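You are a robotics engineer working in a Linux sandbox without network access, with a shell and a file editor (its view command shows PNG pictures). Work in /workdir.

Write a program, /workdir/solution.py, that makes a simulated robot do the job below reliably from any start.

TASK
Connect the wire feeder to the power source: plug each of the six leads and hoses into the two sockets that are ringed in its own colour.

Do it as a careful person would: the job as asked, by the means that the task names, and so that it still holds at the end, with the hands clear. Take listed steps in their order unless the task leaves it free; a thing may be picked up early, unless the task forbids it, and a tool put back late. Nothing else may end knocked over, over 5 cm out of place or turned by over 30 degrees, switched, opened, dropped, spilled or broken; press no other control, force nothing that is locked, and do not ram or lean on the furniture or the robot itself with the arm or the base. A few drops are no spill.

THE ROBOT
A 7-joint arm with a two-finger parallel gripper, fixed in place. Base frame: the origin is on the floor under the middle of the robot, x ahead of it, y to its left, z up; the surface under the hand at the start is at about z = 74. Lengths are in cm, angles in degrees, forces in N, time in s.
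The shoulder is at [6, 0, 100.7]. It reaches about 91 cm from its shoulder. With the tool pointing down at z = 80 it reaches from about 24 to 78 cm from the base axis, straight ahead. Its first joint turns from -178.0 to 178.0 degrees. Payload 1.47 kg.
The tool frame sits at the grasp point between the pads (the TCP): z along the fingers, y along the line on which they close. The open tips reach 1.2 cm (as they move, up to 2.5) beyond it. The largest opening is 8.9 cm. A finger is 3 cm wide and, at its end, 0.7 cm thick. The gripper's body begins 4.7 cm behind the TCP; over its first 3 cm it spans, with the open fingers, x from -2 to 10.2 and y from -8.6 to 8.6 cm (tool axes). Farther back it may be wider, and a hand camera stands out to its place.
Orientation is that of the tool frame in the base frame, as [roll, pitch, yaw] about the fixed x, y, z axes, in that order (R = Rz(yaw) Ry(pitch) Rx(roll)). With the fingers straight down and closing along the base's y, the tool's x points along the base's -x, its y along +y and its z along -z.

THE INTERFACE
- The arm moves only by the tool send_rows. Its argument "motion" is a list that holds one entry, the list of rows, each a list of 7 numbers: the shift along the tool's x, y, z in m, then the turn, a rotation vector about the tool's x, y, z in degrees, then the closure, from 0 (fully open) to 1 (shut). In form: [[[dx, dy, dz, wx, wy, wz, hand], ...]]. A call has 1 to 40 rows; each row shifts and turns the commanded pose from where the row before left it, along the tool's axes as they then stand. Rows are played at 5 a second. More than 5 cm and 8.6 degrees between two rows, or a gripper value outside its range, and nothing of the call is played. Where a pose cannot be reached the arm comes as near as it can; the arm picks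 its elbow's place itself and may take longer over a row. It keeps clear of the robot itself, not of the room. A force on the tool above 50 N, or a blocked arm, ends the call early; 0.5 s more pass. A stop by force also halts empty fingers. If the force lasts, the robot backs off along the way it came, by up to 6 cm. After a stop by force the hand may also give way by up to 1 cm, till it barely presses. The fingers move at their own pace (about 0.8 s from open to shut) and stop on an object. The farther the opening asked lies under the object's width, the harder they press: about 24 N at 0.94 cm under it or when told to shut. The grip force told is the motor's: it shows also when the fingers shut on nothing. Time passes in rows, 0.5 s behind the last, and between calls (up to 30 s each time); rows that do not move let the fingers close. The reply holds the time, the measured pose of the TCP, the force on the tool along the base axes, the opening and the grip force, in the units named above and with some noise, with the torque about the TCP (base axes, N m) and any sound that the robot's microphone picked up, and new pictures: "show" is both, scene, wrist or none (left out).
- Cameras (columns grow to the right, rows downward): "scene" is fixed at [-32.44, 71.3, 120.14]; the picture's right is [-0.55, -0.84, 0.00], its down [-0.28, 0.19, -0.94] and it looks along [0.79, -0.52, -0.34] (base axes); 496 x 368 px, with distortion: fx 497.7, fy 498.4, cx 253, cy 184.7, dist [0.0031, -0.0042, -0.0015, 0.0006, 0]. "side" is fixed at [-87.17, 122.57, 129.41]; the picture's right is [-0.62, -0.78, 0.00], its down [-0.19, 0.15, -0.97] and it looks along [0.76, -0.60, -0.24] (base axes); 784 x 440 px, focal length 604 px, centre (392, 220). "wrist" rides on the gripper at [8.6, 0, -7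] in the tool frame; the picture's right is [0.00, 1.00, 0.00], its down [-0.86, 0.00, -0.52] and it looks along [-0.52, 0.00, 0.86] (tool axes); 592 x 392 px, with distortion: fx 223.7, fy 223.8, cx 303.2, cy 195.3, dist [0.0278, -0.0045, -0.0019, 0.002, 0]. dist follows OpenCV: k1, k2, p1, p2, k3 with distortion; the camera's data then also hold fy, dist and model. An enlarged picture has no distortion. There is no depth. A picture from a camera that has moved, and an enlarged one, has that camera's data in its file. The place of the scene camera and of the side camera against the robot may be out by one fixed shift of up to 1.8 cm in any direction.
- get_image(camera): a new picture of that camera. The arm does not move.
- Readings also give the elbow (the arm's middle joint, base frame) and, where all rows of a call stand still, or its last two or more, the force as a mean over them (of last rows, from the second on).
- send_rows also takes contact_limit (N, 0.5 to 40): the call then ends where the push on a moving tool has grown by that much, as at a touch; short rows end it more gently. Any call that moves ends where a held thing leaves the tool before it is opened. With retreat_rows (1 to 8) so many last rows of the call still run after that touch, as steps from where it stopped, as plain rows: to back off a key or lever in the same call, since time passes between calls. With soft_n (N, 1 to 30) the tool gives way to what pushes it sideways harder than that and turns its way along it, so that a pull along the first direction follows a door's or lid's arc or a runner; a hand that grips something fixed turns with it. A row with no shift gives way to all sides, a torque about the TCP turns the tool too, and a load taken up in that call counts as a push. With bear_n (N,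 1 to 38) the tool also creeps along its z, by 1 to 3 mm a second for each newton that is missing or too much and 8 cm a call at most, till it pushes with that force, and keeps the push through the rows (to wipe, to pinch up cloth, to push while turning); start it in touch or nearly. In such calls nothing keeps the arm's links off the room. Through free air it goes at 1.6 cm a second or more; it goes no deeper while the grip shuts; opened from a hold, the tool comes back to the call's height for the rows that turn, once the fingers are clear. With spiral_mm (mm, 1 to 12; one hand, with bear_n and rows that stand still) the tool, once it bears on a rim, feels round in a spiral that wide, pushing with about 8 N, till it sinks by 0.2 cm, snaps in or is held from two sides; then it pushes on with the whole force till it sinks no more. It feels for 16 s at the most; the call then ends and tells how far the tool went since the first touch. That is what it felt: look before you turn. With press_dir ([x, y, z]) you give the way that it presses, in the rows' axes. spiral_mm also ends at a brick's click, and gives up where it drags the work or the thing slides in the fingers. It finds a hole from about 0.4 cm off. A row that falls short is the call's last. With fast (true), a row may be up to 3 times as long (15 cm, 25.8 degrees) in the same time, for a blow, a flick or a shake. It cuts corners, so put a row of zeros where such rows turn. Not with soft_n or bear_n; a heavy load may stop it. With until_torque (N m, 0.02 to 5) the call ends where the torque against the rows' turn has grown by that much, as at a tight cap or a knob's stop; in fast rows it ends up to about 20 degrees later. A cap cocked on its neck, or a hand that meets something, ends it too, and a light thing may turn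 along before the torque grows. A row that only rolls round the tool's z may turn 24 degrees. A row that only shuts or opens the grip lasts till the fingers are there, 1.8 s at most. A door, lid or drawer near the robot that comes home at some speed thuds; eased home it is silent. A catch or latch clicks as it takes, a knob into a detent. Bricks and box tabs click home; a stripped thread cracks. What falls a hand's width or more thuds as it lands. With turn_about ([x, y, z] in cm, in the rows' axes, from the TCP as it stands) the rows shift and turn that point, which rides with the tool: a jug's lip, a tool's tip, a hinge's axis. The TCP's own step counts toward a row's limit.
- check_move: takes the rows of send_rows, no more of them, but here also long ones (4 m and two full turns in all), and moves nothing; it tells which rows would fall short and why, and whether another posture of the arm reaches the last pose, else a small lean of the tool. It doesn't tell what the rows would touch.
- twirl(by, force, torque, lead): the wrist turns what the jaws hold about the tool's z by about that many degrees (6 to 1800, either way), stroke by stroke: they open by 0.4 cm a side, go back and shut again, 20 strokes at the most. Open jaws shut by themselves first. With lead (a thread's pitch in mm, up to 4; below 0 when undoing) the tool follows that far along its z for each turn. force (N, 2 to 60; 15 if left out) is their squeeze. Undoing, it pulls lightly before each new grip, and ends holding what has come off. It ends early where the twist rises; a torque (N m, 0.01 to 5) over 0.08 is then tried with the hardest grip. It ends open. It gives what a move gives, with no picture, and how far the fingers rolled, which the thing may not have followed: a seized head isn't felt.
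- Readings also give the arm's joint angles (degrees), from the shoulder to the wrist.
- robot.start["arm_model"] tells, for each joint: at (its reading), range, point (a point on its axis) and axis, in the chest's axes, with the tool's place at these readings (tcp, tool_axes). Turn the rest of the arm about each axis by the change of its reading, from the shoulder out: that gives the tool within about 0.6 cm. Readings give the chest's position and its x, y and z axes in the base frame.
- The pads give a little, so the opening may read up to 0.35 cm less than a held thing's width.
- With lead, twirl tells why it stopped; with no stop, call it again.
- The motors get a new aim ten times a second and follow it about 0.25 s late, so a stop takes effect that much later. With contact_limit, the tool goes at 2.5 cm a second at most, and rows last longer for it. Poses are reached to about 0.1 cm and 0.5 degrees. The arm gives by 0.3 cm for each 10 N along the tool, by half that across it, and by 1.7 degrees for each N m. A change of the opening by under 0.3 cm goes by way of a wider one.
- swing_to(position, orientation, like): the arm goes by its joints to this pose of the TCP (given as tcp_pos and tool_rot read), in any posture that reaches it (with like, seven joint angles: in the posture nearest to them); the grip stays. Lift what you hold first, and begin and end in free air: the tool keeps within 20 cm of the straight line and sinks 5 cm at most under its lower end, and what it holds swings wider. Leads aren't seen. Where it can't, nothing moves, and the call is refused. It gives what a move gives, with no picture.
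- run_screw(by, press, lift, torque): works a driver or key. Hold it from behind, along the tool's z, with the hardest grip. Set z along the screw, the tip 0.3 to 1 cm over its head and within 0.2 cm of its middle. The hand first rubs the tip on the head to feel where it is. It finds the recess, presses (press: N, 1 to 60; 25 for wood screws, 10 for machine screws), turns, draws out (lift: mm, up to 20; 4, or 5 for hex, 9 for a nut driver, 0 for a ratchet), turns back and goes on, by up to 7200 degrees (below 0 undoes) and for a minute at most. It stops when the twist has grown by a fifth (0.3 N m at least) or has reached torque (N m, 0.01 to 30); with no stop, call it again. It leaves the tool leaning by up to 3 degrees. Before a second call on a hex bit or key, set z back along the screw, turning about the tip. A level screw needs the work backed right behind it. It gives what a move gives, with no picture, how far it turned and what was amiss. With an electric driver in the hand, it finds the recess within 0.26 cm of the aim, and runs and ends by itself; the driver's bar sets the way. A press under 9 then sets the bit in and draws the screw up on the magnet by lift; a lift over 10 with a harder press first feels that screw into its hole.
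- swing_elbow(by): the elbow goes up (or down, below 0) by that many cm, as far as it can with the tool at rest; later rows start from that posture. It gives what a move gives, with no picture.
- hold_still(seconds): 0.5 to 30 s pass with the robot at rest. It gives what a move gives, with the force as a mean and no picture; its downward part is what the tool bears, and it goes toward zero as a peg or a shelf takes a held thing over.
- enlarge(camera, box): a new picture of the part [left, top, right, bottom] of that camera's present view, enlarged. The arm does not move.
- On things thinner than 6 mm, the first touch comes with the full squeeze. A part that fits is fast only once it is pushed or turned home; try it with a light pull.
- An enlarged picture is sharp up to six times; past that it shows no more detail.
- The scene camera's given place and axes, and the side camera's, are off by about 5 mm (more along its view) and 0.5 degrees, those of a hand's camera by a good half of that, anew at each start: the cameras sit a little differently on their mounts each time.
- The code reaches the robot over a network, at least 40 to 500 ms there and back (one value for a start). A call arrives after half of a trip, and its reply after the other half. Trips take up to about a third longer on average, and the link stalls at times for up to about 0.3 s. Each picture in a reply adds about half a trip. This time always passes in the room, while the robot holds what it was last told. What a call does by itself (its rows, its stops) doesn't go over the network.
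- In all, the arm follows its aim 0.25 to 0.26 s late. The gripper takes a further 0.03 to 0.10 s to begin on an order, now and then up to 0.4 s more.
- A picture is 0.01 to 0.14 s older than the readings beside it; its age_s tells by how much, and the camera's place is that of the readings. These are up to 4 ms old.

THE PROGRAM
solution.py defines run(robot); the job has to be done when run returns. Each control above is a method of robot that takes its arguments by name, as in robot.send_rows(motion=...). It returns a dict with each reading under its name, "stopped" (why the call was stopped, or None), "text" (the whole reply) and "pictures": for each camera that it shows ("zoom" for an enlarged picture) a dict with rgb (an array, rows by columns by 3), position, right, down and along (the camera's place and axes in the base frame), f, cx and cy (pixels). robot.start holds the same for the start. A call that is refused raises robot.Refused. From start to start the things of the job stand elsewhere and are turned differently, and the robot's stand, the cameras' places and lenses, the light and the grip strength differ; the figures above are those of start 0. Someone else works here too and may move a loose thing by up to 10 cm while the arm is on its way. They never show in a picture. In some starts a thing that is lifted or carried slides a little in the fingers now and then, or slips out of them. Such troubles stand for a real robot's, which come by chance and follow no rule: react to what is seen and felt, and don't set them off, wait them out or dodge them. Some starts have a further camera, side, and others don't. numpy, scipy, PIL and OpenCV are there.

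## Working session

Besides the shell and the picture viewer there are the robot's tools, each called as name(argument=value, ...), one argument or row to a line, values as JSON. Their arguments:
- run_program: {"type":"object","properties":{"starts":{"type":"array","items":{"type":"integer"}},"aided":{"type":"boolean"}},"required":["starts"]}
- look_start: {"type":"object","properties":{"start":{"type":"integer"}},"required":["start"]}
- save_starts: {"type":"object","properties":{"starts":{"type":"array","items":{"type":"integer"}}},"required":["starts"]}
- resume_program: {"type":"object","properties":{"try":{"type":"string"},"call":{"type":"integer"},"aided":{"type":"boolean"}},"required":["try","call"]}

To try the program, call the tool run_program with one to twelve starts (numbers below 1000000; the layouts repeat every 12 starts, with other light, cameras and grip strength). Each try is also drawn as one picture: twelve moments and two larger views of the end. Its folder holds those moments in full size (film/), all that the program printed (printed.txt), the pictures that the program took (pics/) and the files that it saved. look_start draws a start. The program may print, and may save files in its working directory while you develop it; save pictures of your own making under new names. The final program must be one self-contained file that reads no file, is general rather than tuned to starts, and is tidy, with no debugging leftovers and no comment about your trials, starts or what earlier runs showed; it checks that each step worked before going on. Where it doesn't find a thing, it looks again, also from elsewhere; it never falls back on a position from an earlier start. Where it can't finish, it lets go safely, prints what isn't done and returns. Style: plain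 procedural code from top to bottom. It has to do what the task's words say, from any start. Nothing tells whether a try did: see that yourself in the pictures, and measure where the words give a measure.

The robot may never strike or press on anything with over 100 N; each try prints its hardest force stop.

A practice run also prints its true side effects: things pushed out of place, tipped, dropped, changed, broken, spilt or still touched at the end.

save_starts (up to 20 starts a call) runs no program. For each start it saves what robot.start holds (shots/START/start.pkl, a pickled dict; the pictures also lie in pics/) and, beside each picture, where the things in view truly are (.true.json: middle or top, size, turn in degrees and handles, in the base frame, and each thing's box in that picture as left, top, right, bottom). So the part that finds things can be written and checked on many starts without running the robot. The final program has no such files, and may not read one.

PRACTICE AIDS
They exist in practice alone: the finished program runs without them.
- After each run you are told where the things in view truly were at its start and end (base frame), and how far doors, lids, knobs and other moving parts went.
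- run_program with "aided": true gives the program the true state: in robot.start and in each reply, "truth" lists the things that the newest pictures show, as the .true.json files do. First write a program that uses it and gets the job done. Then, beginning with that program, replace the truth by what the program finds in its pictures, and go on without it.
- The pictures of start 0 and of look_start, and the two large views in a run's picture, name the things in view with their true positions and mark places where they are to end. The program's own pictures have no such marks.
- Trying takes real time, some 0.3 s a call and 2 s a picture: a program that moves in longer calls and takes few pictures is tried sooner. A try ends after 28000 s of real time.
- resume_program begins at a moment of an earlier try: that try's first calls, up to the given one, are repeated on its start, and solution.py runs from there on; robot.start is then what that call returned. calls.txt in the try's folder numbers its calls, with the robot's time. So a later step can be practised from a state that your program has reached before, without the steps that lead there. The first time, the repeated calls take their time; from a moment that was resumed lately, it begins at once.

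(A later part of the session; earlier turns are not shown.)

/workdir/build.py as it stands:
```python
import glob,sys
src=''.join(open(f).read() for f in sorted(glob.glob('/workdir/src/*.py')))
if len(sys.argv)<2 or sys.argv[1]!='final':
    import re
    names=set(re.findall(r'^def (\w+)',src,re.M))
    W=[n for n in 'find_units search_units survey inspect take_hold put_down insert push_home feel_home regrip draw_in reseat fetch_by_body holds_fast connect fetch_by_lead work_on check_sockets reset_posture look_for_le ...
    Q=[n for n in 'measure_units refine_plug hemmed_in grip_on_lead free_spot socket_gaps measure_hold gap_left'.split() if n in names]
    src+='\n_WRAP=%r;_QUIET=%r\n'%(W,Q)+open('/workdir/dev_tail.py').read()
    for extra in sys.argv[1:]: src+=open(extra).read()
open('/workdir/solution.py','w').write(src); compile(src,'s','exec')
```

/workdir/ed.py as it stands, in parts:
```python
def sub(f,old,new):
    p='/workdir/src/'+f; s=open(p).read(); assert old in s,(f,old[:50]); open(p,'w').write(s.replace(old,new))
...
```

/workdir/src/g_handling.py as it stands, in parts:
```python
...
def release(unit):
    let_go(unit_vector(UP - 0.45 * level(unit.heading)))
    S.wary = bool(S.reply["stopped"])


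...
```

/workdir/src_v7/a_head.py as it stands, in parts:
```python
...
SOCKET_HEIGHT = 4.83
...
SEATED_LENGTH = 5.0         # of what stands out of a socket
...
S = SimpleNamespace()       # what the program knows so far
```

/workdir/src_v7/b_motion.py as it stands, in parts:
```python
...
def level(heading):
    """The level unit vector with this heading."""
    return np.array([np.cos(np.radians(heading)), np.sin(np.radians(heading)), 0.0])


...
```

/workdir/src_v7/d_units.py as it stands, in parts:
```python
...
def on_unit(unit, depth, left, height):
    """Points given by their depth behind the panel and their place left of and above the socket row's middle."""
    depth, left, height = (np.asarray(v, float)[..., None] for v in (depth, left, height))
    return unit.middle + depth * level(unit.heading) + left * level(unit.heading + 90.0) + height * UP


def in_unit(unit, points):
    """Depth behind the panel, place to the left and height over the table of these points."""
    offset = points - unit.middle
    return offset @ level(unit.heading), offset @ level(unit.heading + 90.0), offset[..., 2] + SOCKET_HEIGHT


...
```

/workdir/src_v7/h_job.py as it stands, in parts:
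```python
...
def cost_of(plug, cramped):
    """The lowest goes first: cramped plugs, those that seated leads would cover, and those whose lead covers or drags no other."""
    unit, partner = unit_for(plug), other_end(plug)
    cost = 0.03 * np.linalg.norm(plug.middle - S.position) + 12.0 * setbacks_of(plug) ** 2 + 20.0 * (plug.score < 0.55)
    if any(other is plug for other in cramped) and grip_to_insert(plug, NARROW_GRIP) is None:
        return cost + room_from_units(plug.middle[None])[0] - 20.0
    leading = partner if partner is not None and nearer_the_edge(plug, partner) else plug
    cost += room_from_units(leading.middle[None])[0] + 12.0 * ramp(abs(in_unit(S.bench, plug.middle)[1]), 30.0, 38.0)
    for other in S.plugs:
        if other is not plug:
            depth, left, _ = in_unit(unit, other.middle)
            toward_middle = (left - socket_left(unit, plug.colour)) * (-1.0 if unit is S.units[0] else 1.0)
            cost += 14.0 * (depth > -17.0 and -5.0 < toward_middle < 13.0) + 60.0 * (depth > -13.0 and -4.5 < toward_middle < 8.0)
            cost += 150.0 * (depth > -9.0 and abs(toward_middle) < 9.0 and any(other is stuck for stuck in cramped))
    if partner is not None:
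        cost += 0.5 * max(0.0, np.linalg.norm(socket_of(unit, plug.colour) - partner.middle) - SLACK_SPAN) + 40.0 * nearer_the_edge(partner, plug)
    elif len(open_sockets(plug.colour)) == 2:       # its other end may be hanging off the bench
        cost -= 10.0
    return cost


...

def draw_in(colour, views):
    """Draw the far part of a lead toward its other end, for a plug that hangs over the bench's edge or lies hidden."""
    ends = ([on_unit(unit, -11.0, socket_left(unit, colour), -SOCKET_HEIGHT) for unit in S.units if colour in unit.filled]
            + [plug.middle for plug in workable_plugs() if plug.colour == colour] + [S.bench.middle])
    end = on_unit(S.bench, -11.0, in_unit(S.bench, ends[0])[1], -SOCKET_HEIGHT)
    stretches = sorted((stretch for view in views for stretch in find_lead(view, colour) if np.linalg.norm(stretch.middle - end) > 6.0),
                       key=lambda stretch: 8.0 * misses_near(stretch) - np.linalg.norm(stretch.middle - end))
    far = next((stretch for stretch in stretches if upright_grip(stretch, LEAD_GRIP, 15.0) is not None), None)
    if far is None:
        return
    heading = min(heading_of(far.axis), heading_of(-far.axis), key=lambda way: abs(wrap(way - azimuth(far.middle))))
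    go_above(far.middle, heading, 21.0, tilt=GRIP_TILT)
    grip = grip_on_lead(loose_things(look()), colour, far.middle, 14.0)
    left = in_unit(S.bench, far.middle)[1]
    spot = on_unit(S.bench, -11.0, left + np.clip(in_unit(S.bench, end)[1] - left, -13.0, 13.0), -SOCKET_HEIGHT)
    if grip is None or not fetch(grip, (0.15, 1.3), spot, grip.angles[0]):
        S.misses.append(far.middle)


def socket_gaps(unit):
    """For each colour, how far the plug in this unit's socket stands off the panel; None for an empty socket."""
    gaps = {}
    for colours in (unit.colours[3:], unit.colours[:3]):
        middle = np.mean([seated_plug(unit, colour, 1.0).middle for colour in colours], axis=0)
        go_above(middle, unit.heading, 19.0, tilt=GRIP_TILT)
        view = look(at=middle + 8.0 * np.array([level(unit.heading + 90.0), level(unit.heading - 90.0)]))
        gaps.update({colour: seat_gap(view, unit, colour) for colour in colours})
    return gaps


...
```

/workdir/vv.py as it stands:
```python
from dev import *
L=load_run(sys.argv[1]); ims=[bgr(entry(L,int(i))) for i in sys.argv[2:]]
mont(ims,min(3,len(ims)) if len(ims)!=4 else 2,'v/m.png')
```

View /workdir/v/m.png

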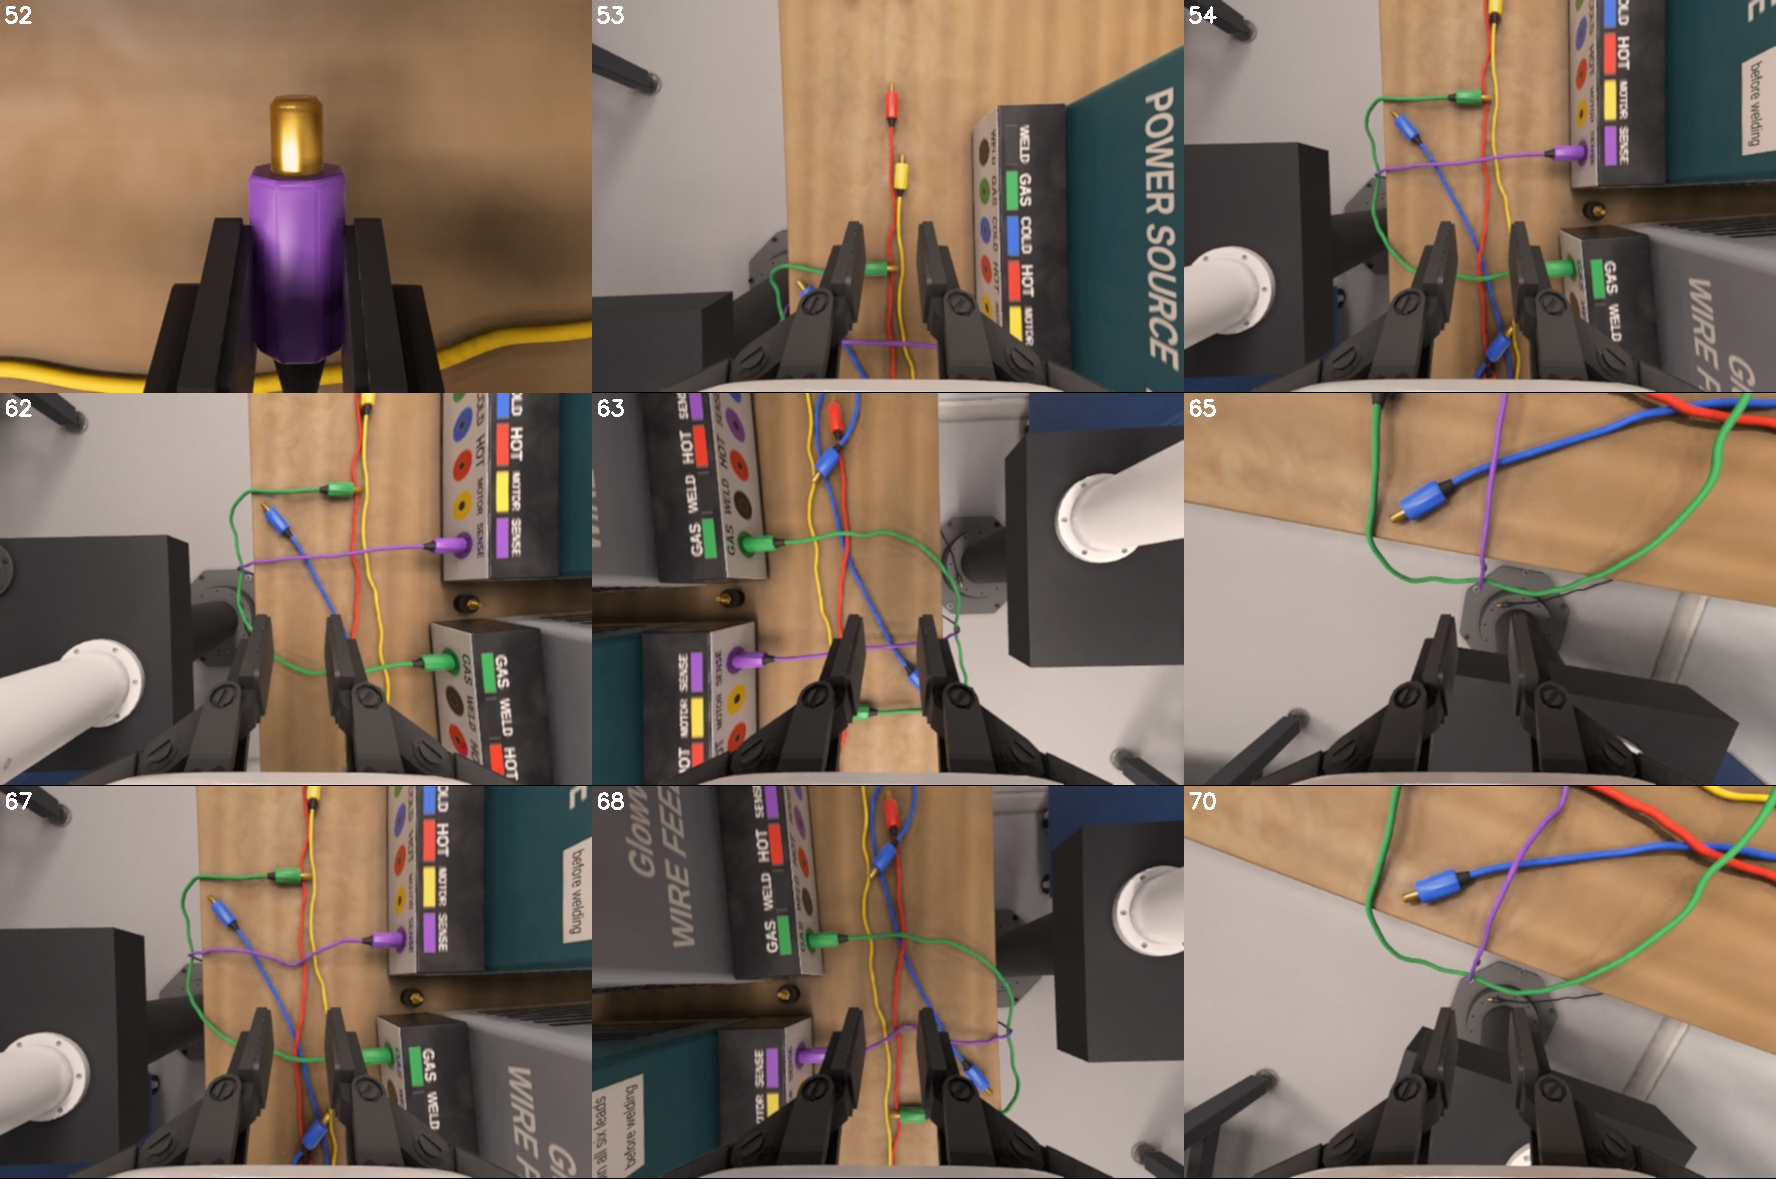

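```bash
cd /workdir && python3 - <<'E'
from ed import *
sub('h_job.py','''    """Draw the far part of a lead toward its other end, for a plug that hangs over the bench's edge or lies hidden."""''',
'''    """Draw in the far part of a lead and lay it along the bench, for a plug that hangs over the edge or lies hidden."""''')
sub('h_job.py','''    end = on_unit(S.bench, -11.0, in_unit(S.bench, ends[0])[1], -SOCKET_HEIGHT)
''','''    left = in_unit(S.bench, ends[0])[1]
    end = on_unit(S.bench, -11.0, left, -SOCKET_HEIGHT)
''')
sub('h_job.py','''    left = in_unit(S.bench, far.middle)[1]
    spot = on_unit(S.bench, -11.0, left + np.clip(in_unit(S.bench, end)[1] - left, -13.0, 13.0), -SOCKET_HEIGHT)
''','''    aside = in_unit(S.bench, far.middle)[1] - left
    spot = end + np.copysign(max(abs(aside) - 13.0, 17.0), aside if abs(aside) > 5.0 else -left) * level(S.bench.heading + 90.0)
''')
sub('h_job.py','''        cost -= 10.0
''','''        cost -= 100.0
''')
sub('g_handling.py','''    S.wary = bool(S.reply["stopped"])
''','''    S.wary = bool(S.reply["stopped"]) or np.linalg.norm(S.reply["wrist_force"]) > 2.5
''')
E
cat mk_resume.py; ./c.sh 027_start240 '438,460p' 120 | grep "VIEW\|survey\|\.c"
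```

```text
# usage: mk_resume.py RUN VIEW [extra python]  -> solution.py that restores the state of that view and goes on with the job
import sys,pickle,base64,subprocess
L=pickle.load(open(f'/workdir/runs/{sys.argv[1]}/log.pkl','rb')); e=L[int(sys.argv[2])]
wide=[x for x in L[:int(sys.argv[2])] if x['view']['lens'][0,0]<300][-1]['view']
blob=base64.b64encode(pickle.dumps((e['state'],wide))).decode()
open('/workdir/tail_resume.py','w').write('''
import base64 as _b
def find_units(rough):
    st,wide=_pk.loads(_b.b64decode(%r))
    S.units=[SimpleNamespace(**u) for u in st['units']]; S.mount=st['mount']; S.table=st['table']; S.bench=SimpleNamespace(**st['bench'])
    S.plugs=[SimpleNamespace(**p) for p in st['plugs']]; S.closure=closure_for(2.9); S.wary=True
    S.wrist=SimpleNamespace(**wide); S.wrist.rgb=cv2.imdecode(S.wrist.rgb,1)
    %s
    return True
def rough_rows(): return []
'''%(blob,sys.argv[3] if len(sys.argv)>3 else 'pass'))
subprocess.run(['python3','build.py','tail_resume.py'])
< survey (view57 view58 view59 view60)
> survey -20.00
 .c218 t764 3 [36.99,34.3,97.39] [88.0,31.0,0.0] F [-0.7,-0.4,0.0] w 2.91  
 .c219 t765 1 show [37.03,34.29,97.38] [88.0,31.0,0.0] F [0.4,0.4,-0.1] w 2.91  
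 VIEW 61 call 219
 .c220 t768 8 [36.1,9.27,97.46] [88.0,31.0,0.0] F [-0.2,0.7,-0.3] w 2.91  
 .c221 t768 1 show [36.11,9.31,97.46] [88.0,31.0,0.0] F [0.9,0.4,-0.2] w 2.91  
 VIEW 62 call 221
 .c222 t775 30 [36.47,12.95,97.48] [-92.0,31.0,-0.0] F [-0.6,-0.6,0.3] w 2.91  
 .c223 t776 1 show [36.45,12.94,97.47] [-92.0,31.0,-0.0] F [0.5,0.0,-1.3] w 2.91  
 VIEW 63 call 223
 .c224 t779 8 [35.42,-12.32,97.38] [-92.0,31.0,0.0] F [-0.3,0.0,0.0] w 2.91  
 .c225 t780 1 show [35.44,-12.27,97.39] [-92.0,31.0,0.0] F [0.4,-0.3,-0.9] w 2.91  
 VIEW 64 call 225
< survey (view61 view62 view63 view64)
 .c226 t796 16 [24.6,16.02,86.24] [10.0,20.0,-0.0] F [-0.1,0.3,0.3] w 2.91  
```

```bash
cd /workdir && python3 mk_resume.py 027_start240 64 'S.wary=False
    for _ in range(5):
        views=survey(-20.0)
        if "purple" not in missing_colours(): break
        draw_in("purple",views)
    return False' && tail -12 solution.py | cut -c1-120
```

```text
    st,wide=_pk.loads(_b.b64decode('gASVSggAAAAAAAB9lCiMBXVuaXRzlF2UKH2UKIwGbWlkZGxllIwWbnVtcHkuX2NvcmUubXVsdGlhcnJheZSM
    S.units=[SimpleNamespace(**u) for u in st['units']]; S.mount=st['mount']; S.table=st['table']; S.bench=SimpleNamespa
    S.plugs=[SimpleNamespace(**p) for p in st['plugs']]; S.closure=closure_for(2.9); S.wary=True
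    S.wrist=SimpleNamespace(**wide); S.wrist.rgb=cv2.imdecode(S.wrist.rgb,1)
    S.wary=False
    for _ in range(5):
        views=survey(-20.0)
        if "purple" not in missing_colours(): break
        draw_in("purple",views)
    return False
    return True
def rough_rows(): return []
```

resume_program(
  try="027_start240",
  call=225,
  aided=true,
)

```text
start 240: the program ran to its end; ended at 1367 s after 122 calls; force stops 0; side effects: link black lead source on the floor; link black lead feeder is still touched; link purple lead is still touched; picture: runs/028_start240/film.png
truly, at the start (base frame, cm): black weld lead middle [37.1, 7.2, 74.5]; black plug middle [30.6, 39.7, 75.0], turned 16.0 degrees; black plug middle [38.5, -25.9, 74.9], turned -3.0 degrees; green gas hose middle [33.6, 17.1, 74.4]; green plug middle [33.4, 50.3, 74.9], turned 0.0 degrees; green plug middle [35.6, -15.8, 74.9], turned 14.0 degrees; blue water hose middle [45.8, -4.5, 74.5]; blue plug middle [40.2, 27.7, 74.9], turned -1.0 degrees; blue plug middle [52.7, -36.7, 74.9], turned 9.0 degrees; red water hose middle [44.1, 17.7, 74.5]; red plug middle [45.4, 50.8, 74.9], turned -1.0 degrees; red plug middle [44.2, -15.3, 74.9], turned 9.0 degrees; yellow motor lead middle [47.5, 7.3, 74.4]; yellow plug middle [46.6, 40.2, 74.9], turned 1.0 degrees; yellow plug middle [48.0, -25.6, 74.9], turned 5.0 degrees; purple sensor lead middle [50.7, 19.9, 74.4]
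truly, at the end (base frame, cm): black weld lead middle [19.0, -23.3, 6.3]; black plug middle [33.1, -51.7, 0.9], turned 33.0 degrees; black plug middle [9.4, 6.4, 14.9], turned 17.0 degrees; green gas hose middle [32.0, 12.0, 74.8]; green plug middle [42.7, 27.1, 74.9], turned -77.0 degrees; green plug middle [53.3, 3.0, 78.7], turned 91.0 degrees; blue water hose middle [42.8, -4.4, 74.9]; blue plug middle [33.2, 23.1, 74.9], turned -144.0 degrees; blue plug middle [45.6, -8.8, 75.6], turned 174.0 degrees; red water hose middle [44.4, 17.7, 74.6]; red plug middle [45.4, 50.8, 74.9], turned -2.0 degrees; red plug middle [43.9, -15.5, 74.9], turned 3.0 degrees; yellow motor lead middle [47.1, 7.5, 74.4]; yellow plug middle [46.5, 40.5, 74.9], turned -6.0 degrees; yellow plug middle [48.0, -25.6, 74.9], turned 0.0 degrees; purple sensor lead middle [37.0, 3.5, 75.5]
Not done: the two rows of sockets were not found, so no lead is plugged in.
real 738 s, clock 1367, setbacks []
```

```bash
cd /workdir && grep -n "VIEW\|draw_in\|put_down\|take_hold\|passed\|thud" runs/028_start240/out.txt | cut -c1-130 | tr '\n' ';' | sed 's/  */ /g; s/[0-9]*: *VIEW \([0-9]*\) call [0-9]*/v\1/g'; python3 vv.py 028_start240 6 7 11 12 16 17 21 22 24
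```

```text
v0;v1;v2;v3;19:> draw_in purple (view0 view1 view2 view3);v4;24: > take_hold <position=[30.72,17.11,76.57] angles=(0.00 0.00 0.00) opening=1.70 depth=0.80> (0.15 1.30);28: < take_hold True;30: > put_down [44.95,0.92,74.03] 0.00 0.00;v5;v6;v7;v8;54:> draw_in purple (view5 view6 view7 view8);v9;70: > take_hold <position=[31.43,6.2,76.57] angles=(30.00 0.00 0.00) opening=1.70 depth=0.80> (0.15 1.30);74: < take_hold True;76: > put_down [44.95,0.92,74.03] 30.00 0.00;v10;v11;v12;v13;104:> draw_in purple (view10 view11 view12 view13);v14;120: > take_hold <position=[31.73,4.87,76.57] angles=(40.00 0.00 0.00) opening=1.70 depth=0.80> (0.15 1.30);124: < take_hold True;126: > put_down [44.95,0.92,74.03] 40.00 0.00;v15;v16;v17;v18;154:> draw_in purple (view15 view16 view17 view18);v19;170: > take_hold <position=[31.9,5.35,76.57] angles=(30.00 0.00 0.00) opening=1.70 depth=0.80> (0.15 1.30);174: < take_hold True;176: > put_down [44.95,0.92,74.03] 30.00 0.00;v20;v21;v22;v23;204:> draw_in purple (view20 view21 view22 view23);v24;209: > take_hold <position=[31.83,5.33,76.57] angles=(40.00 0.00 0.00) opening=1.70 depth=0.80> (0.15 1.30);213: < take_hold True;215: > put_down [44.95,0.92,74.03] 40.00 0.00;
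```

View /workdir/v/m.png

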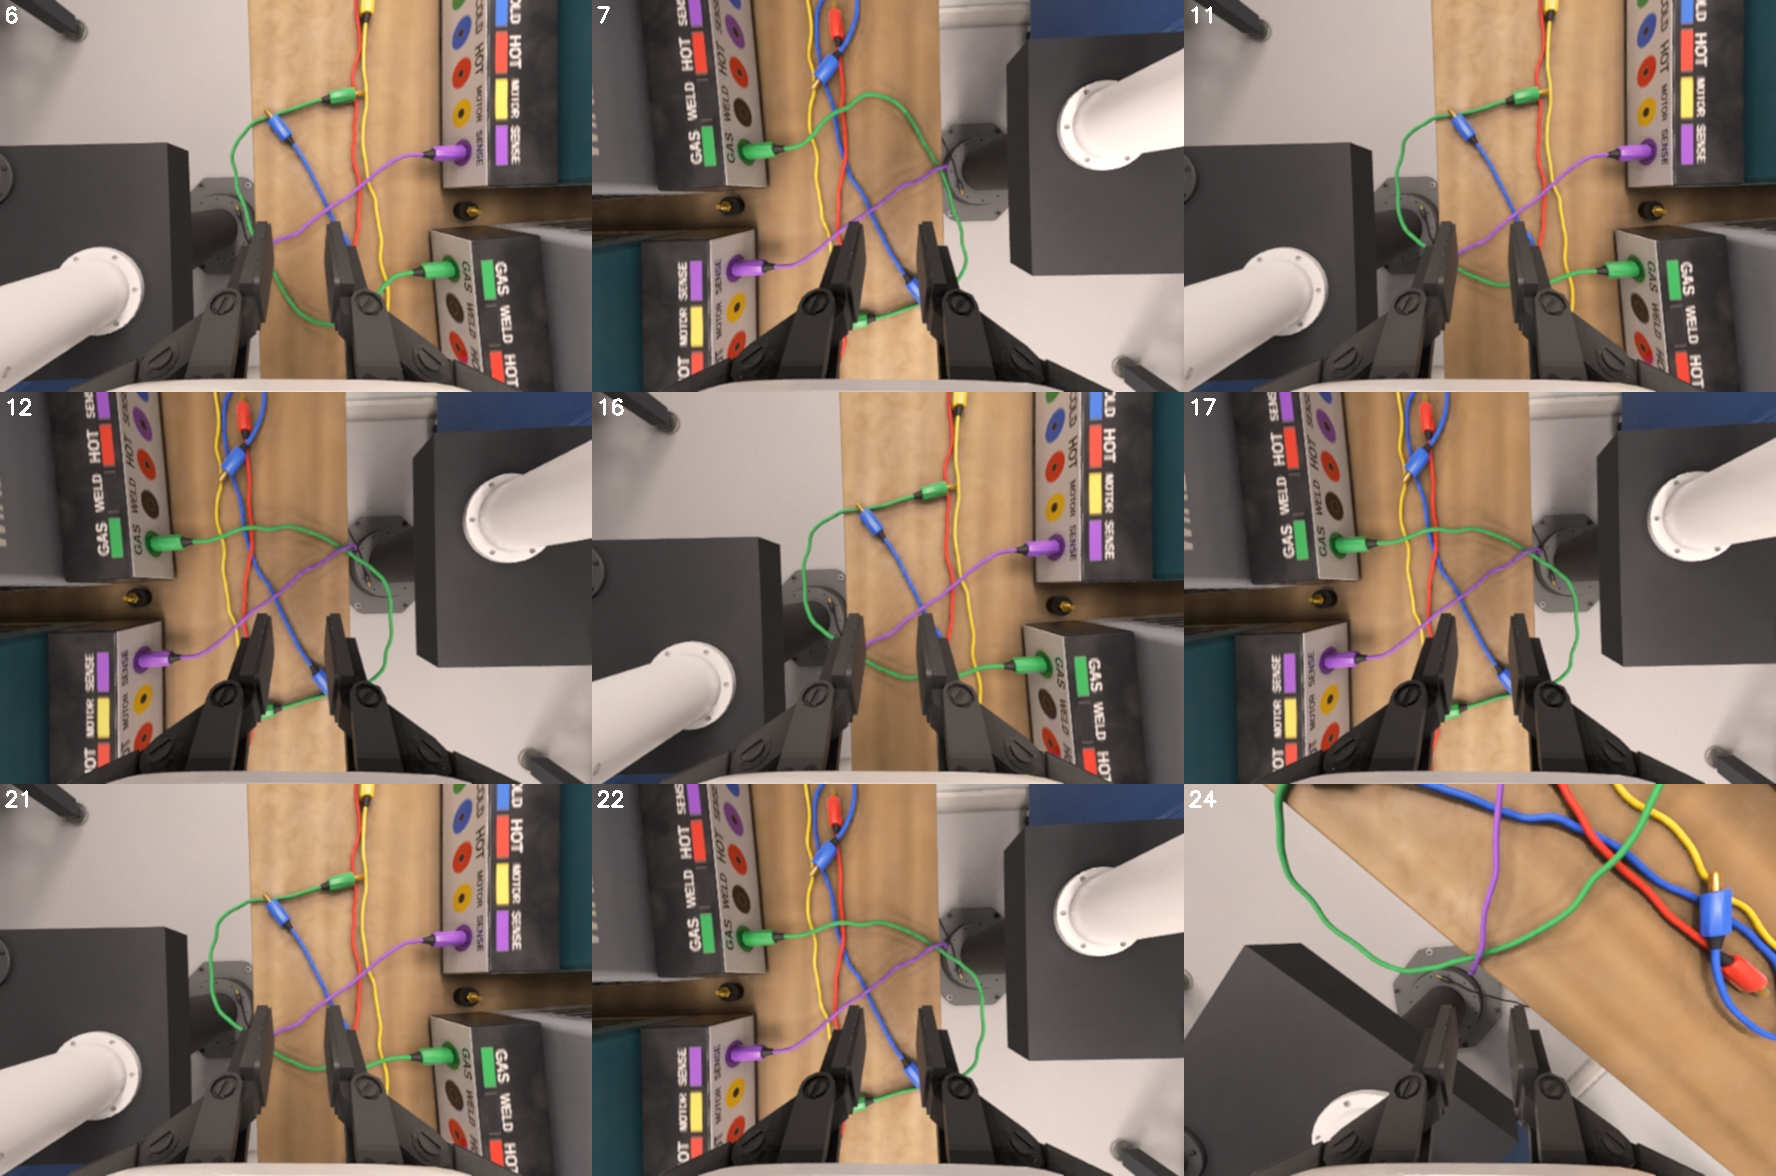

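```bash
cd /workdir && python3 - <<'E'
from ed import *
sub('h_job.py','''    aside = in_unit(S.bench, far.middle)[1] - left
    spot = end + np.copysign(max(abs(aside) - 13.0, 17.0), aside if abs(aside) > 5.0 else -left) * level(S.bench.heading + 90.0)
''','''    depth, aside, _ = in_unit(S.bench, far.middle) - np.array([0.0, left, 0.0])
    # a hanging plug pulls any slack back, so near the edge the lead is swung round its other end and kept straight
    span = np.hypot(aside, depth + SEATED_LENGTH) if depth < -20.0 else abs(abs(aside) - 13.0)
    spot = end + np.copysign(span, aside if abs(aside) > 5.0 else -left) * level(S.bench.heading + 90.0)
''')
E
tail -12 runs/028_start240/out.txt | cut -c1-150
python3 mk_resume.py 027_start240 64 'S.wary=False
    for _ in range(7):
        views=survey(-20.0)
        if "purple" not in missing_colours(): break
        draw_in("purple",views)
    return False'
```

```text
 > take_hold <position=[31.83,5.33,76.57] angles=(40.00 0.00 0.00) opening=1.70 depth=0.80> (0.15 1.30)
  .c114 t1346 send_ 4 contact [31.97,5.23,79.56] [40.0,-0.0,0.0] F [-0.6,0.2,-0.1] w 1.64 J [80,-72,-80,163,-75,76,23] 
  .c115 t1349 send_ 8 contact [31.86,5.31,76.99] [40.0,-0.0,-0.0] F [0.2,-0.2,2.3] w 1.64 J [82,-72,-86,163,-81,74,24] STOP stopped in row 8: the forc
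  .c116 t1350 send_ 1  [31.81,5.22,77.03] [40.0,0.0,0.0] F [1.0,0.5,1.1] w 0.36 J [81,-72,-86,164,-81,73,24] 
 < take_hold True
 .c117 t1352 send_ 4 contact [31.77,5.29,81.0] [40.0,-0.0,-0.0] F [0.3,0.7,-0.4] w 0.36 J [80,-73,-76,163,-72,78,22] 
 > put_down [44.95,0.92,74.03] 40.00 0.00
  .c118 t1359 send_ 7 contact [44.79,1.01,80.91] [40.0,-0.0,-0.0] F [-0.8,-0.6,-0.7] w 0.36 J [94,-70,-87,139,-74,77,12] 
  .c119 t1361 send_ 2 contact [44.95,0.81,79.04] [40.0,-0.0,-0.0] F [1.9,-0.2,2.3] w 0.36 J [95,-71,-90,139,-77,76,12] 
  .c120 t1362 send_ 7 contact [45.14,1.07,78.29] [40.0,0.0,-0.0] F [1.9,0.1,4.1] w 0.36 J [96,-71,-91,139,-78,75,13] STOP stopped in row 5: the force 
  .c121 t1364 send_ 1  [45.01,1.04,78.21] [40.0,0.0,0.0] F [0.2,0.5,-0.9] w 2.86 J [96,-71,-91,139,-78,75,12] 
  .c122 t1367 send_ 5 contact [45.0,1.01,85.84] [40.0,0.0,0.0] F [-0.2,1.5,0.0] w 2.86 J [93,-68,-79,137,-67,82,10] 
```

resume_program(
  try="027_start240",
  call=225,
  aided=true,
)

```text
start 240: the program ran to its end; ended at 1637 s after 162 calls; force stops 0; side effects: link black lead source on the floor; link black lead feeder is still touched; picture: runs/029_start240/film.png
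truly, at the start (base frame, cm): black weld lead middle [37.1, 7.2, 74.5]; black plug middle [30.6, 39.7, 75.0], turned 16.0 degrees; black plug middle [38.5, -25.9, 74.9], turned -3.0 degrees; green gas hose middle [33.6, 17.1, 74.4]; green plug middle [33.4, 50.3, 74.9], turned 0.0 degrees; green plug middle [35.6, -15.8, 74.9], turned 14.0 degrees; blue water hose middle [45.8, -4.5, 74.5]; blue plug middle [40.2, 27.7, 74.9], turned -1.0 degrees; blue plug middle [52.7, -36.7, 74.9], turned 9.0 degrees; red water hose middle [44.1, 17.7, 74.5]; red plug middle [45.4, 50.8, 74.9], turned -1.0 degrees; red plug middle [44.2, -15.3, 74.9], turned 9.0 degrees; yellow motor lead middle [47.5, 7.3, 74.4]; yellow plug middle [46.6, 40.2, 74.9], turned 1.0 degrees; yellow plug middle [48.0, -25.6, 74.9], turned 5.0 degrees; purple sensor lead middle [50.7, 19.9, 74.4]
truly, at the end (base frame, cm): black weld lead middle [19.0, -23.3, 6.3]; black plug middle [9.4, 6.4, 14.9], turned 17.0 degrees; green gas hose middle [31.8, 12.9, 74.8]; green plug middle [42.6, 27.0, 74.9], turned -75.0 degrees; green plug middle [53.4, 3.0, 78.7], turned 91.0 degrees; blue water hose middle [42.7, -4.7, 74.8]; blue plug middle [33.2, 23.0, 74.9], turned -146.0 degrees; blue plug middle [45.6, -9.3, 75.6], turned -69.0 degrees; red water hose middle [44.3, 17.7, 74.6]; red plug middle [45.4, 50.8, 74.9], turned -2.0 degrees; red plug middle [43.8, -15.4, 74.9], turned 4.0 degrees; yellow motor lead middle [46.9, 7.5, 74.4]; yellow plug middle [46.5, 40.5, 74.9], turned -5.0 degrees; yellow plug middle [48.0, -25.6, 74.9], turned 0.0 degrees; purple sensor lead middle [31.1, 6.4, 60.9]; purple plug middle [48.2, 13.5, 75.0], turned -102.0 degrees
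Not done: the two rows of sockets were not found, so no lead is plugged in.
real 1091 s, clock 1636, setbacks []
```

```bash
cd /workdir && grep -n "put_down\|take_hold <\|passed\|heard" runs/029_start240/out.txt | cut -c1-150 | sed 's/opening.*//'; grep -A5 "> put_down" runs/029_start240/out.txt | grep "\.c" | sed 's/  */ /g; s/J \[[^]]*\]//' | cut -c1-105 | head -40; python3 vv.py 029_start240 6 11 16 21 26 31
```

```text
24: > take_hold <position=[31.16,17.2,76.57] angles=(0.00 0.00 0.00) 
30: > put_down [44.81,-3.45,74.03] 0.00 0.00
69: > take_hold <position=[32.03,5.05,76.57] angles=(40.00 0.00 0.00) 
75: > put_down [44.72,-6.11,74.03] 40.00 0.00
119: > take_hold <position=[32.1,5.52,76.57] angles=(30.00 0.00 0.00) 
125: > put_down [44.73,-5.85,74.03] 30.00 0.00
168: > take_hold <position=[32.09,5.77,76.57] angles=(30.00 0.00 0.00) 
174: > put_down [44.74,-5.37,74.03] 30.00 0.00
217: > take_hold <position=[32.35,5.92,76.57] angles=(20.00 0.00 0.00) 
223: > put_down [44.75,-5.24,74.03] 20.00 0.00
266: > take_hold <position=[32.63,6.32,76.57] angles=(10.00 0.00 0.00) 
272: > put_down [44.76,-4.81,74.03] 10.00 0.00
279:  .c153 t1585 send_ 5 contact [39.76,-3.13,103.76] [11.0,0.0,-0.0] F [0.4,0.7,0.6] w 2.96 J [90,-74,-50,126,-52,111,38]  heard: pop
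 .c15 t830 send_ 11 contact [43.58,-0.87,81.01] [1.0,0.0,0.0] F [1.0,5.5,-0.3] w 0.34  STOP stopped in ro
 .c16 t833 send_ 12 contact [44.02,-0.79,77.8] [1.0,1.0,1.0] F [-0.7,3.7,1.3] w 0.34  STOP stopped in row
 .c17 t834 send_ 1 [43.87,-0.91,77.76] [1.0,1.0,1.0] F [-1.1,0.0,1.3] w 2.82  
 .c18 t838 send_ 6 contact [43.68,-0.84,85.96] [1.0,1.0,1.0] F [-0.2,2.1,-1.8] w 2.95  
 .c40 t965 send_ 8 contact [44.46,-5.58,80.95] [40.0,0.0,0.0] F [1.7,8.4,-2.0] w 0.36  
 .c41 t967 send_ 3 contact [44.73,-5.74,78.92] [40.0,0.0,-0.0] F [0.9,7.7,0.8] w 0.36  
 .c42 t969 send_ 7 contact [44.81,-5.52,77.09] [40.0,0.0,-0.0] F [0.8,4.5,1.3] w 0.36  STOP stopped in ro
 .c43 t971 send_ 1 [44.84,-5.51,77.17] [41.0,1.0,-0.0] F [-0.8,0.0,0.4] w 2.87  
 .c44 t975 send_ 6 contact [44.7,-5.76,85.8] [40.0,1.0,-0.0] F [-0.4,3.2,-1.0] w 2.87  
 .c68 t1116 send_ 8 contact [43.59,-4.18,81.12] [31.0,-0.0,0.0] F [1.2,6.1,-1.4] w 0.34  STOP stopped in 
 .c69 t1119 send_ 12 contact [43.67,-4.12,77.08] [31.0,0.0,0.0] F [1.0,4.4,0.7] w 0.34  STOP stopped in r
 .c70 t1121 send_ 1 [43.68,-4.03,77.16] [31.0,0.0,0.0] F [-0.7,-0.1,0.2] w 2.89  
 .c71 t1126 send_ 6 contact [43.63,-4.17,85.81] [31.0,-0.0,0.0] F [1.0,3.6,-1.9] w 2.93  
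 .c95 t1266 send_ 8 contact [44.19,-4.3,80.98] [31.0,0.0,-0.0] F [1.2,6.4,-0.6] w 0.36  STOP stopped in r
 .c96 t1269 send_ 12 contact [44.21,-4.27,77.06] [31.0,0.0,-0.0] F [0.8,3.3,0.8] w 0.36  STOP stopped in 
 .c97 t1271 send_ 1 [44.16,-4.27,77.1] [31.0,0.0,-0.0] F [-0.7,0.4,1.0] w 2.95  
 .c98 t1275 send_ 6 contact [44.05,-4.59,85.87] [31.0,0.0,-0.0] F [0.1,2.9,-1.8] w 3.02  
 .c122 t1416 send_ 8 contact [43.79,-3.73,81.17] [21.0,-0.0,0.0] F [0.7,6.6,-1.5] w 0.36  STOP stopped in
 .c123 t1419 send_ 12 contact [43.84,-3.68,77.11] [21.0,0.0,0.0] F [0.4,5.6,1.2] w 0.36  STOP stopped in 
 .c124 t1421 send_ 1 [43.85,-3.65,77.21] [21.0,0.0,-0.0] F [1.4,-0.3,0.3] w 2.84  
 .c125 t1425 send_ 6 contact [43.84,-3.79,85.6] [21.0,0.0,0.0] F [0.5,4.2,-0.7] w 2.91  
 .c149 t1567 send_ 8 contact [43.81,-3.43,81.1] [11.0,0.0,-0.0] F [1.3,5.3,-0.4] w 0.37  STOP stopped in 
 .c150 t1570 send_ 12 contact [43.88,-3.42,77.1] [11.0,1.0,0.0] F [0.9,4.1,1.1] w 0.37  STOP stopped in r
 .c151 t1573 send_ 1 [43.93,-3.34,77.17] [11.0,1.0,-0.0] F [0.0,0.4,-0.2] w 2.99  
 .c152 t1577 send_ 6 contact [43.9,-3.73,85.87] [11.0,0.0,-0.0] F [0.8,2.7,-1.8] w 2.99  
```

View /workdir/v/m.png

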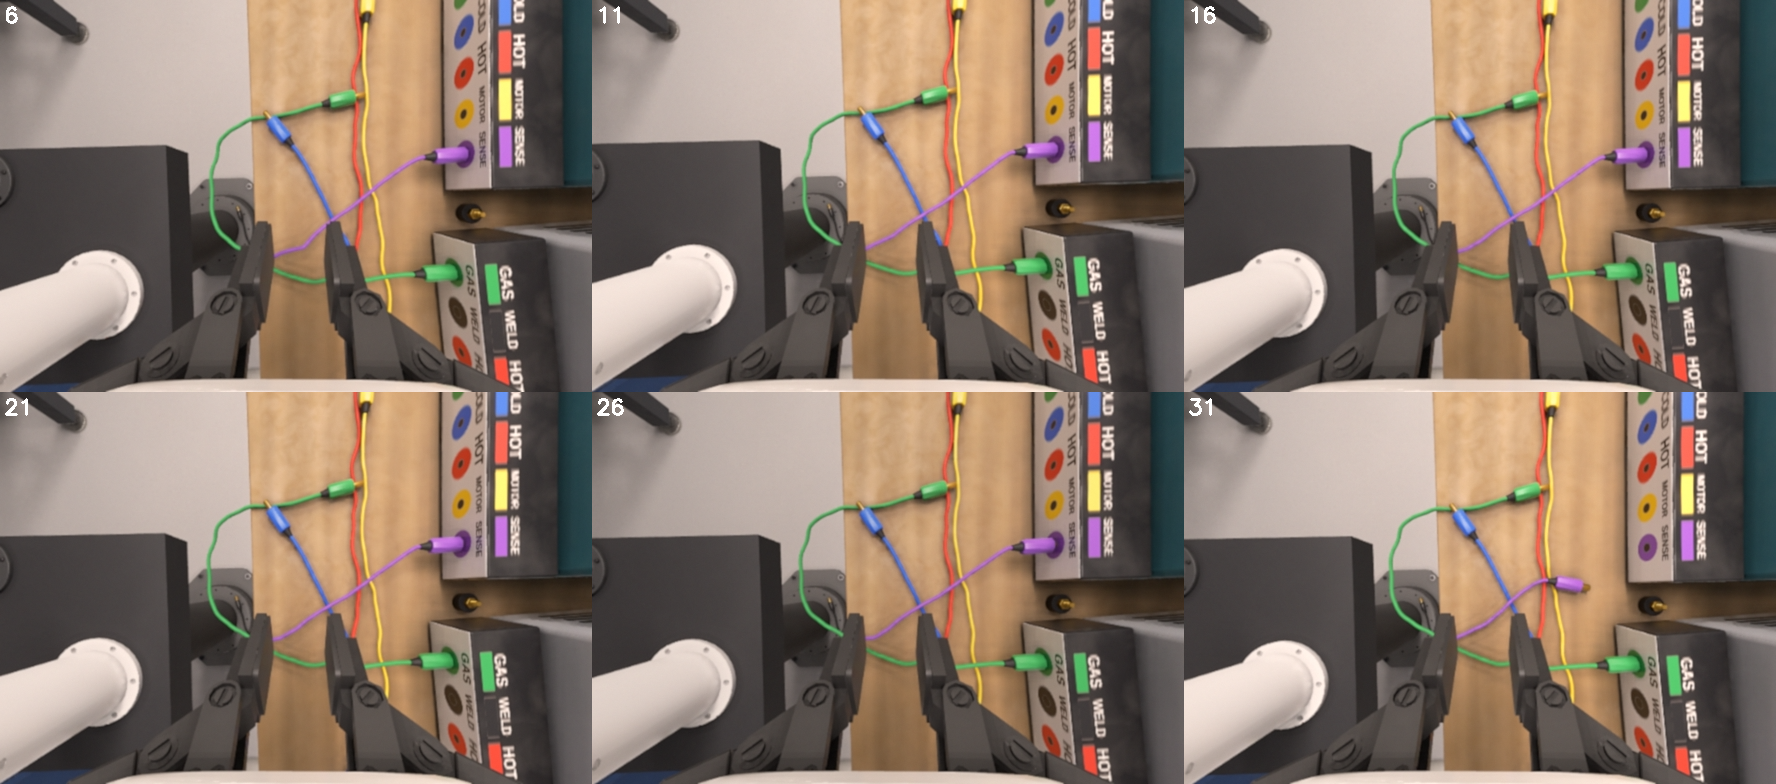

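```bash
cd /workdir && python3 - <<'E'
import re
old=open('src_v7/h_job.py').read(); new=open('src/h_job.py').read()
f=lambda s: s[s.index('def draw_in('):s.index('def socket_gaps(')]
open('src/h_job.py','w').write(new.replace(f(new),f(old)))
E
diff -r src_v7 src
python3 vv.py 027_start240 33 37 40 41 42 49; ./c.sh 027_start240 '199,228p;262,300p' 140 | grep "work_on\|free_spot\|put_down\|plugs \|insert"
```

```text
diff -r src_v7/f_survey.py src/f_survey.py
113,114c113,114
<     side = -np.sign(S.reply["joint angles"][6])
<     places = [(on_unit(unit, -21.0, 0.0, 0.0), unit.heading + 90.0 * side) for unit in rough[::int(side)]]
---
>     side = 1 if S.reply["joint angles"][6] < 0.0 else -1
>     places = [(on_unit(unit, -21.0, 0.0, 0.0), unit.heading + 90.0 * side) for unit in rough[::side]]
diff -r src_v7/g_handling.py src/g_handling.py
240c240
<     S.wary = bool(S.reply["stopped"])
---
>     S.wary = bool(S.reply["stopped"]) or np.linalg.norm(S.reply["wrist_force"]) > 2.5
diff -r src_v7/h_job.py src/h_job.py
41c41
<         cost -= 10.0
---
>         cost -= 100.0
> work_on <purple [52.07,-13.51,74.92] h-84 p0 s0.81>
 plugs pur[52,-13]0.95 yel[48,-26]0.94 gre[43,-12]0.92 gre[50,22]0.90 blu[36,25]0.73 pur[49,53]0.70 yel[47,41]0.67 blu[46,-9]0.64 red[45,51]
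 = free_spot [37.07,-14.07,74.03]
 > put_down [37.07,-14.07,74.03] -88.18 0.00
> work_on <green [42.63,-11.84,74.92] h-60 p0 s0.92>
> work_on <green [37.2,-20.7,74.92] h-55 p0 s0.96>
 plugs gre[38,-22]1.00 red[44,-15]0.96 yel[48,-26]0.93 blu[46,-9]0.86 gre[50,22]0.90 blu[36,25]0.73 pur[49,53]0.70 yel[47,41]0.67 red[45,51]
 > insert  <colour=green middle=[0.41,0.0,2.26] lean=19.90>
 < insert True
```

View /workdir/v/m.png

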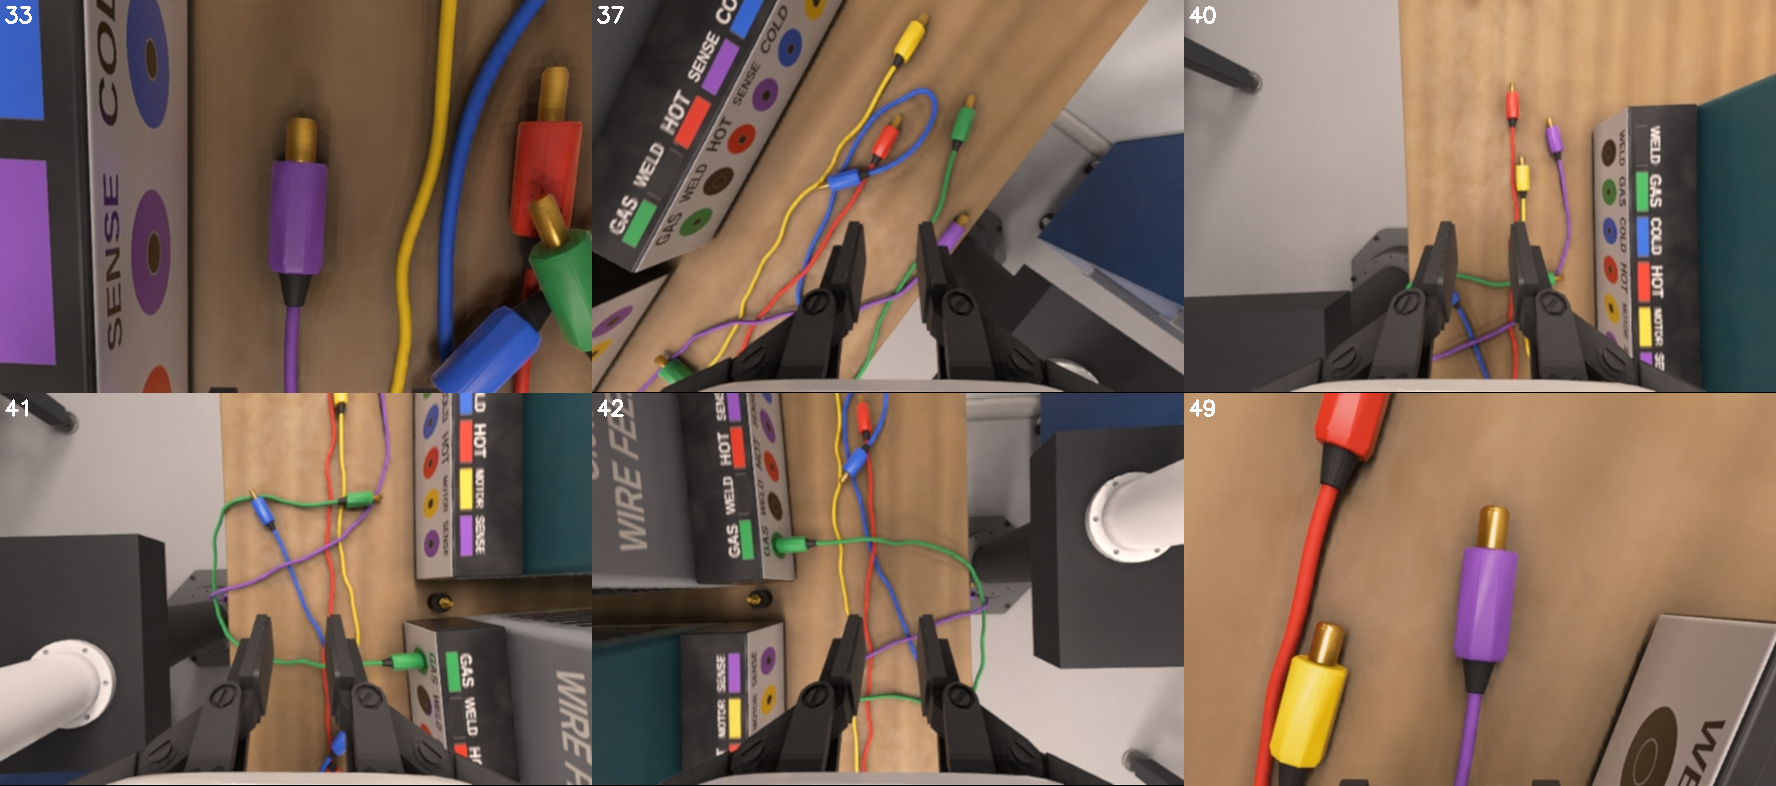

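```bash
cd /workdir && rm -rf src_v8 && cp -r src src_v8 && python3 build.py final && cp solution.py final_v8.py && tail -25 solution.py && grep -c "" solution.py
```

```text
        else:
            break


def run(robot):
    S.robot, S.reply, S.closure, S.wary = robot, robot.start, closure_for(1.0), False
    S.position, S.axes = measured_pose()
    S.mount, S.gains, S.table = np.zeros(6), np.ones(3, np.float32), 74.0
    S.units, S.plugs, S.setbacks, S.misses = [], [], [], []
    S.bench = SimpleNamespace(heading=azimuth(S.position))
    if not find_units(best_rows(rough_rows())):
        print("Not done: the two rows of sockets were not found, so no lead is plugged in.")
        return

    for _ in range(3):
        connect_all()
        check_sockets()
        if all(len(unit.filled - unit.proud) == len(COLOURS) for unit in S.units):
            break

    go_above(on_unit(S.bench, -14.0, 0.0, 0.0), S.bench.heading, 28.0, tilt=5.0)
    for unit, name in zip(S.units, ("left", "right")):
        for colour in COLOURS:
            if colour not in unit.filled - unit.proud:
                print(f"Not done: the {colour} lead is not fully plugged into the {name} unit.")
1462
```

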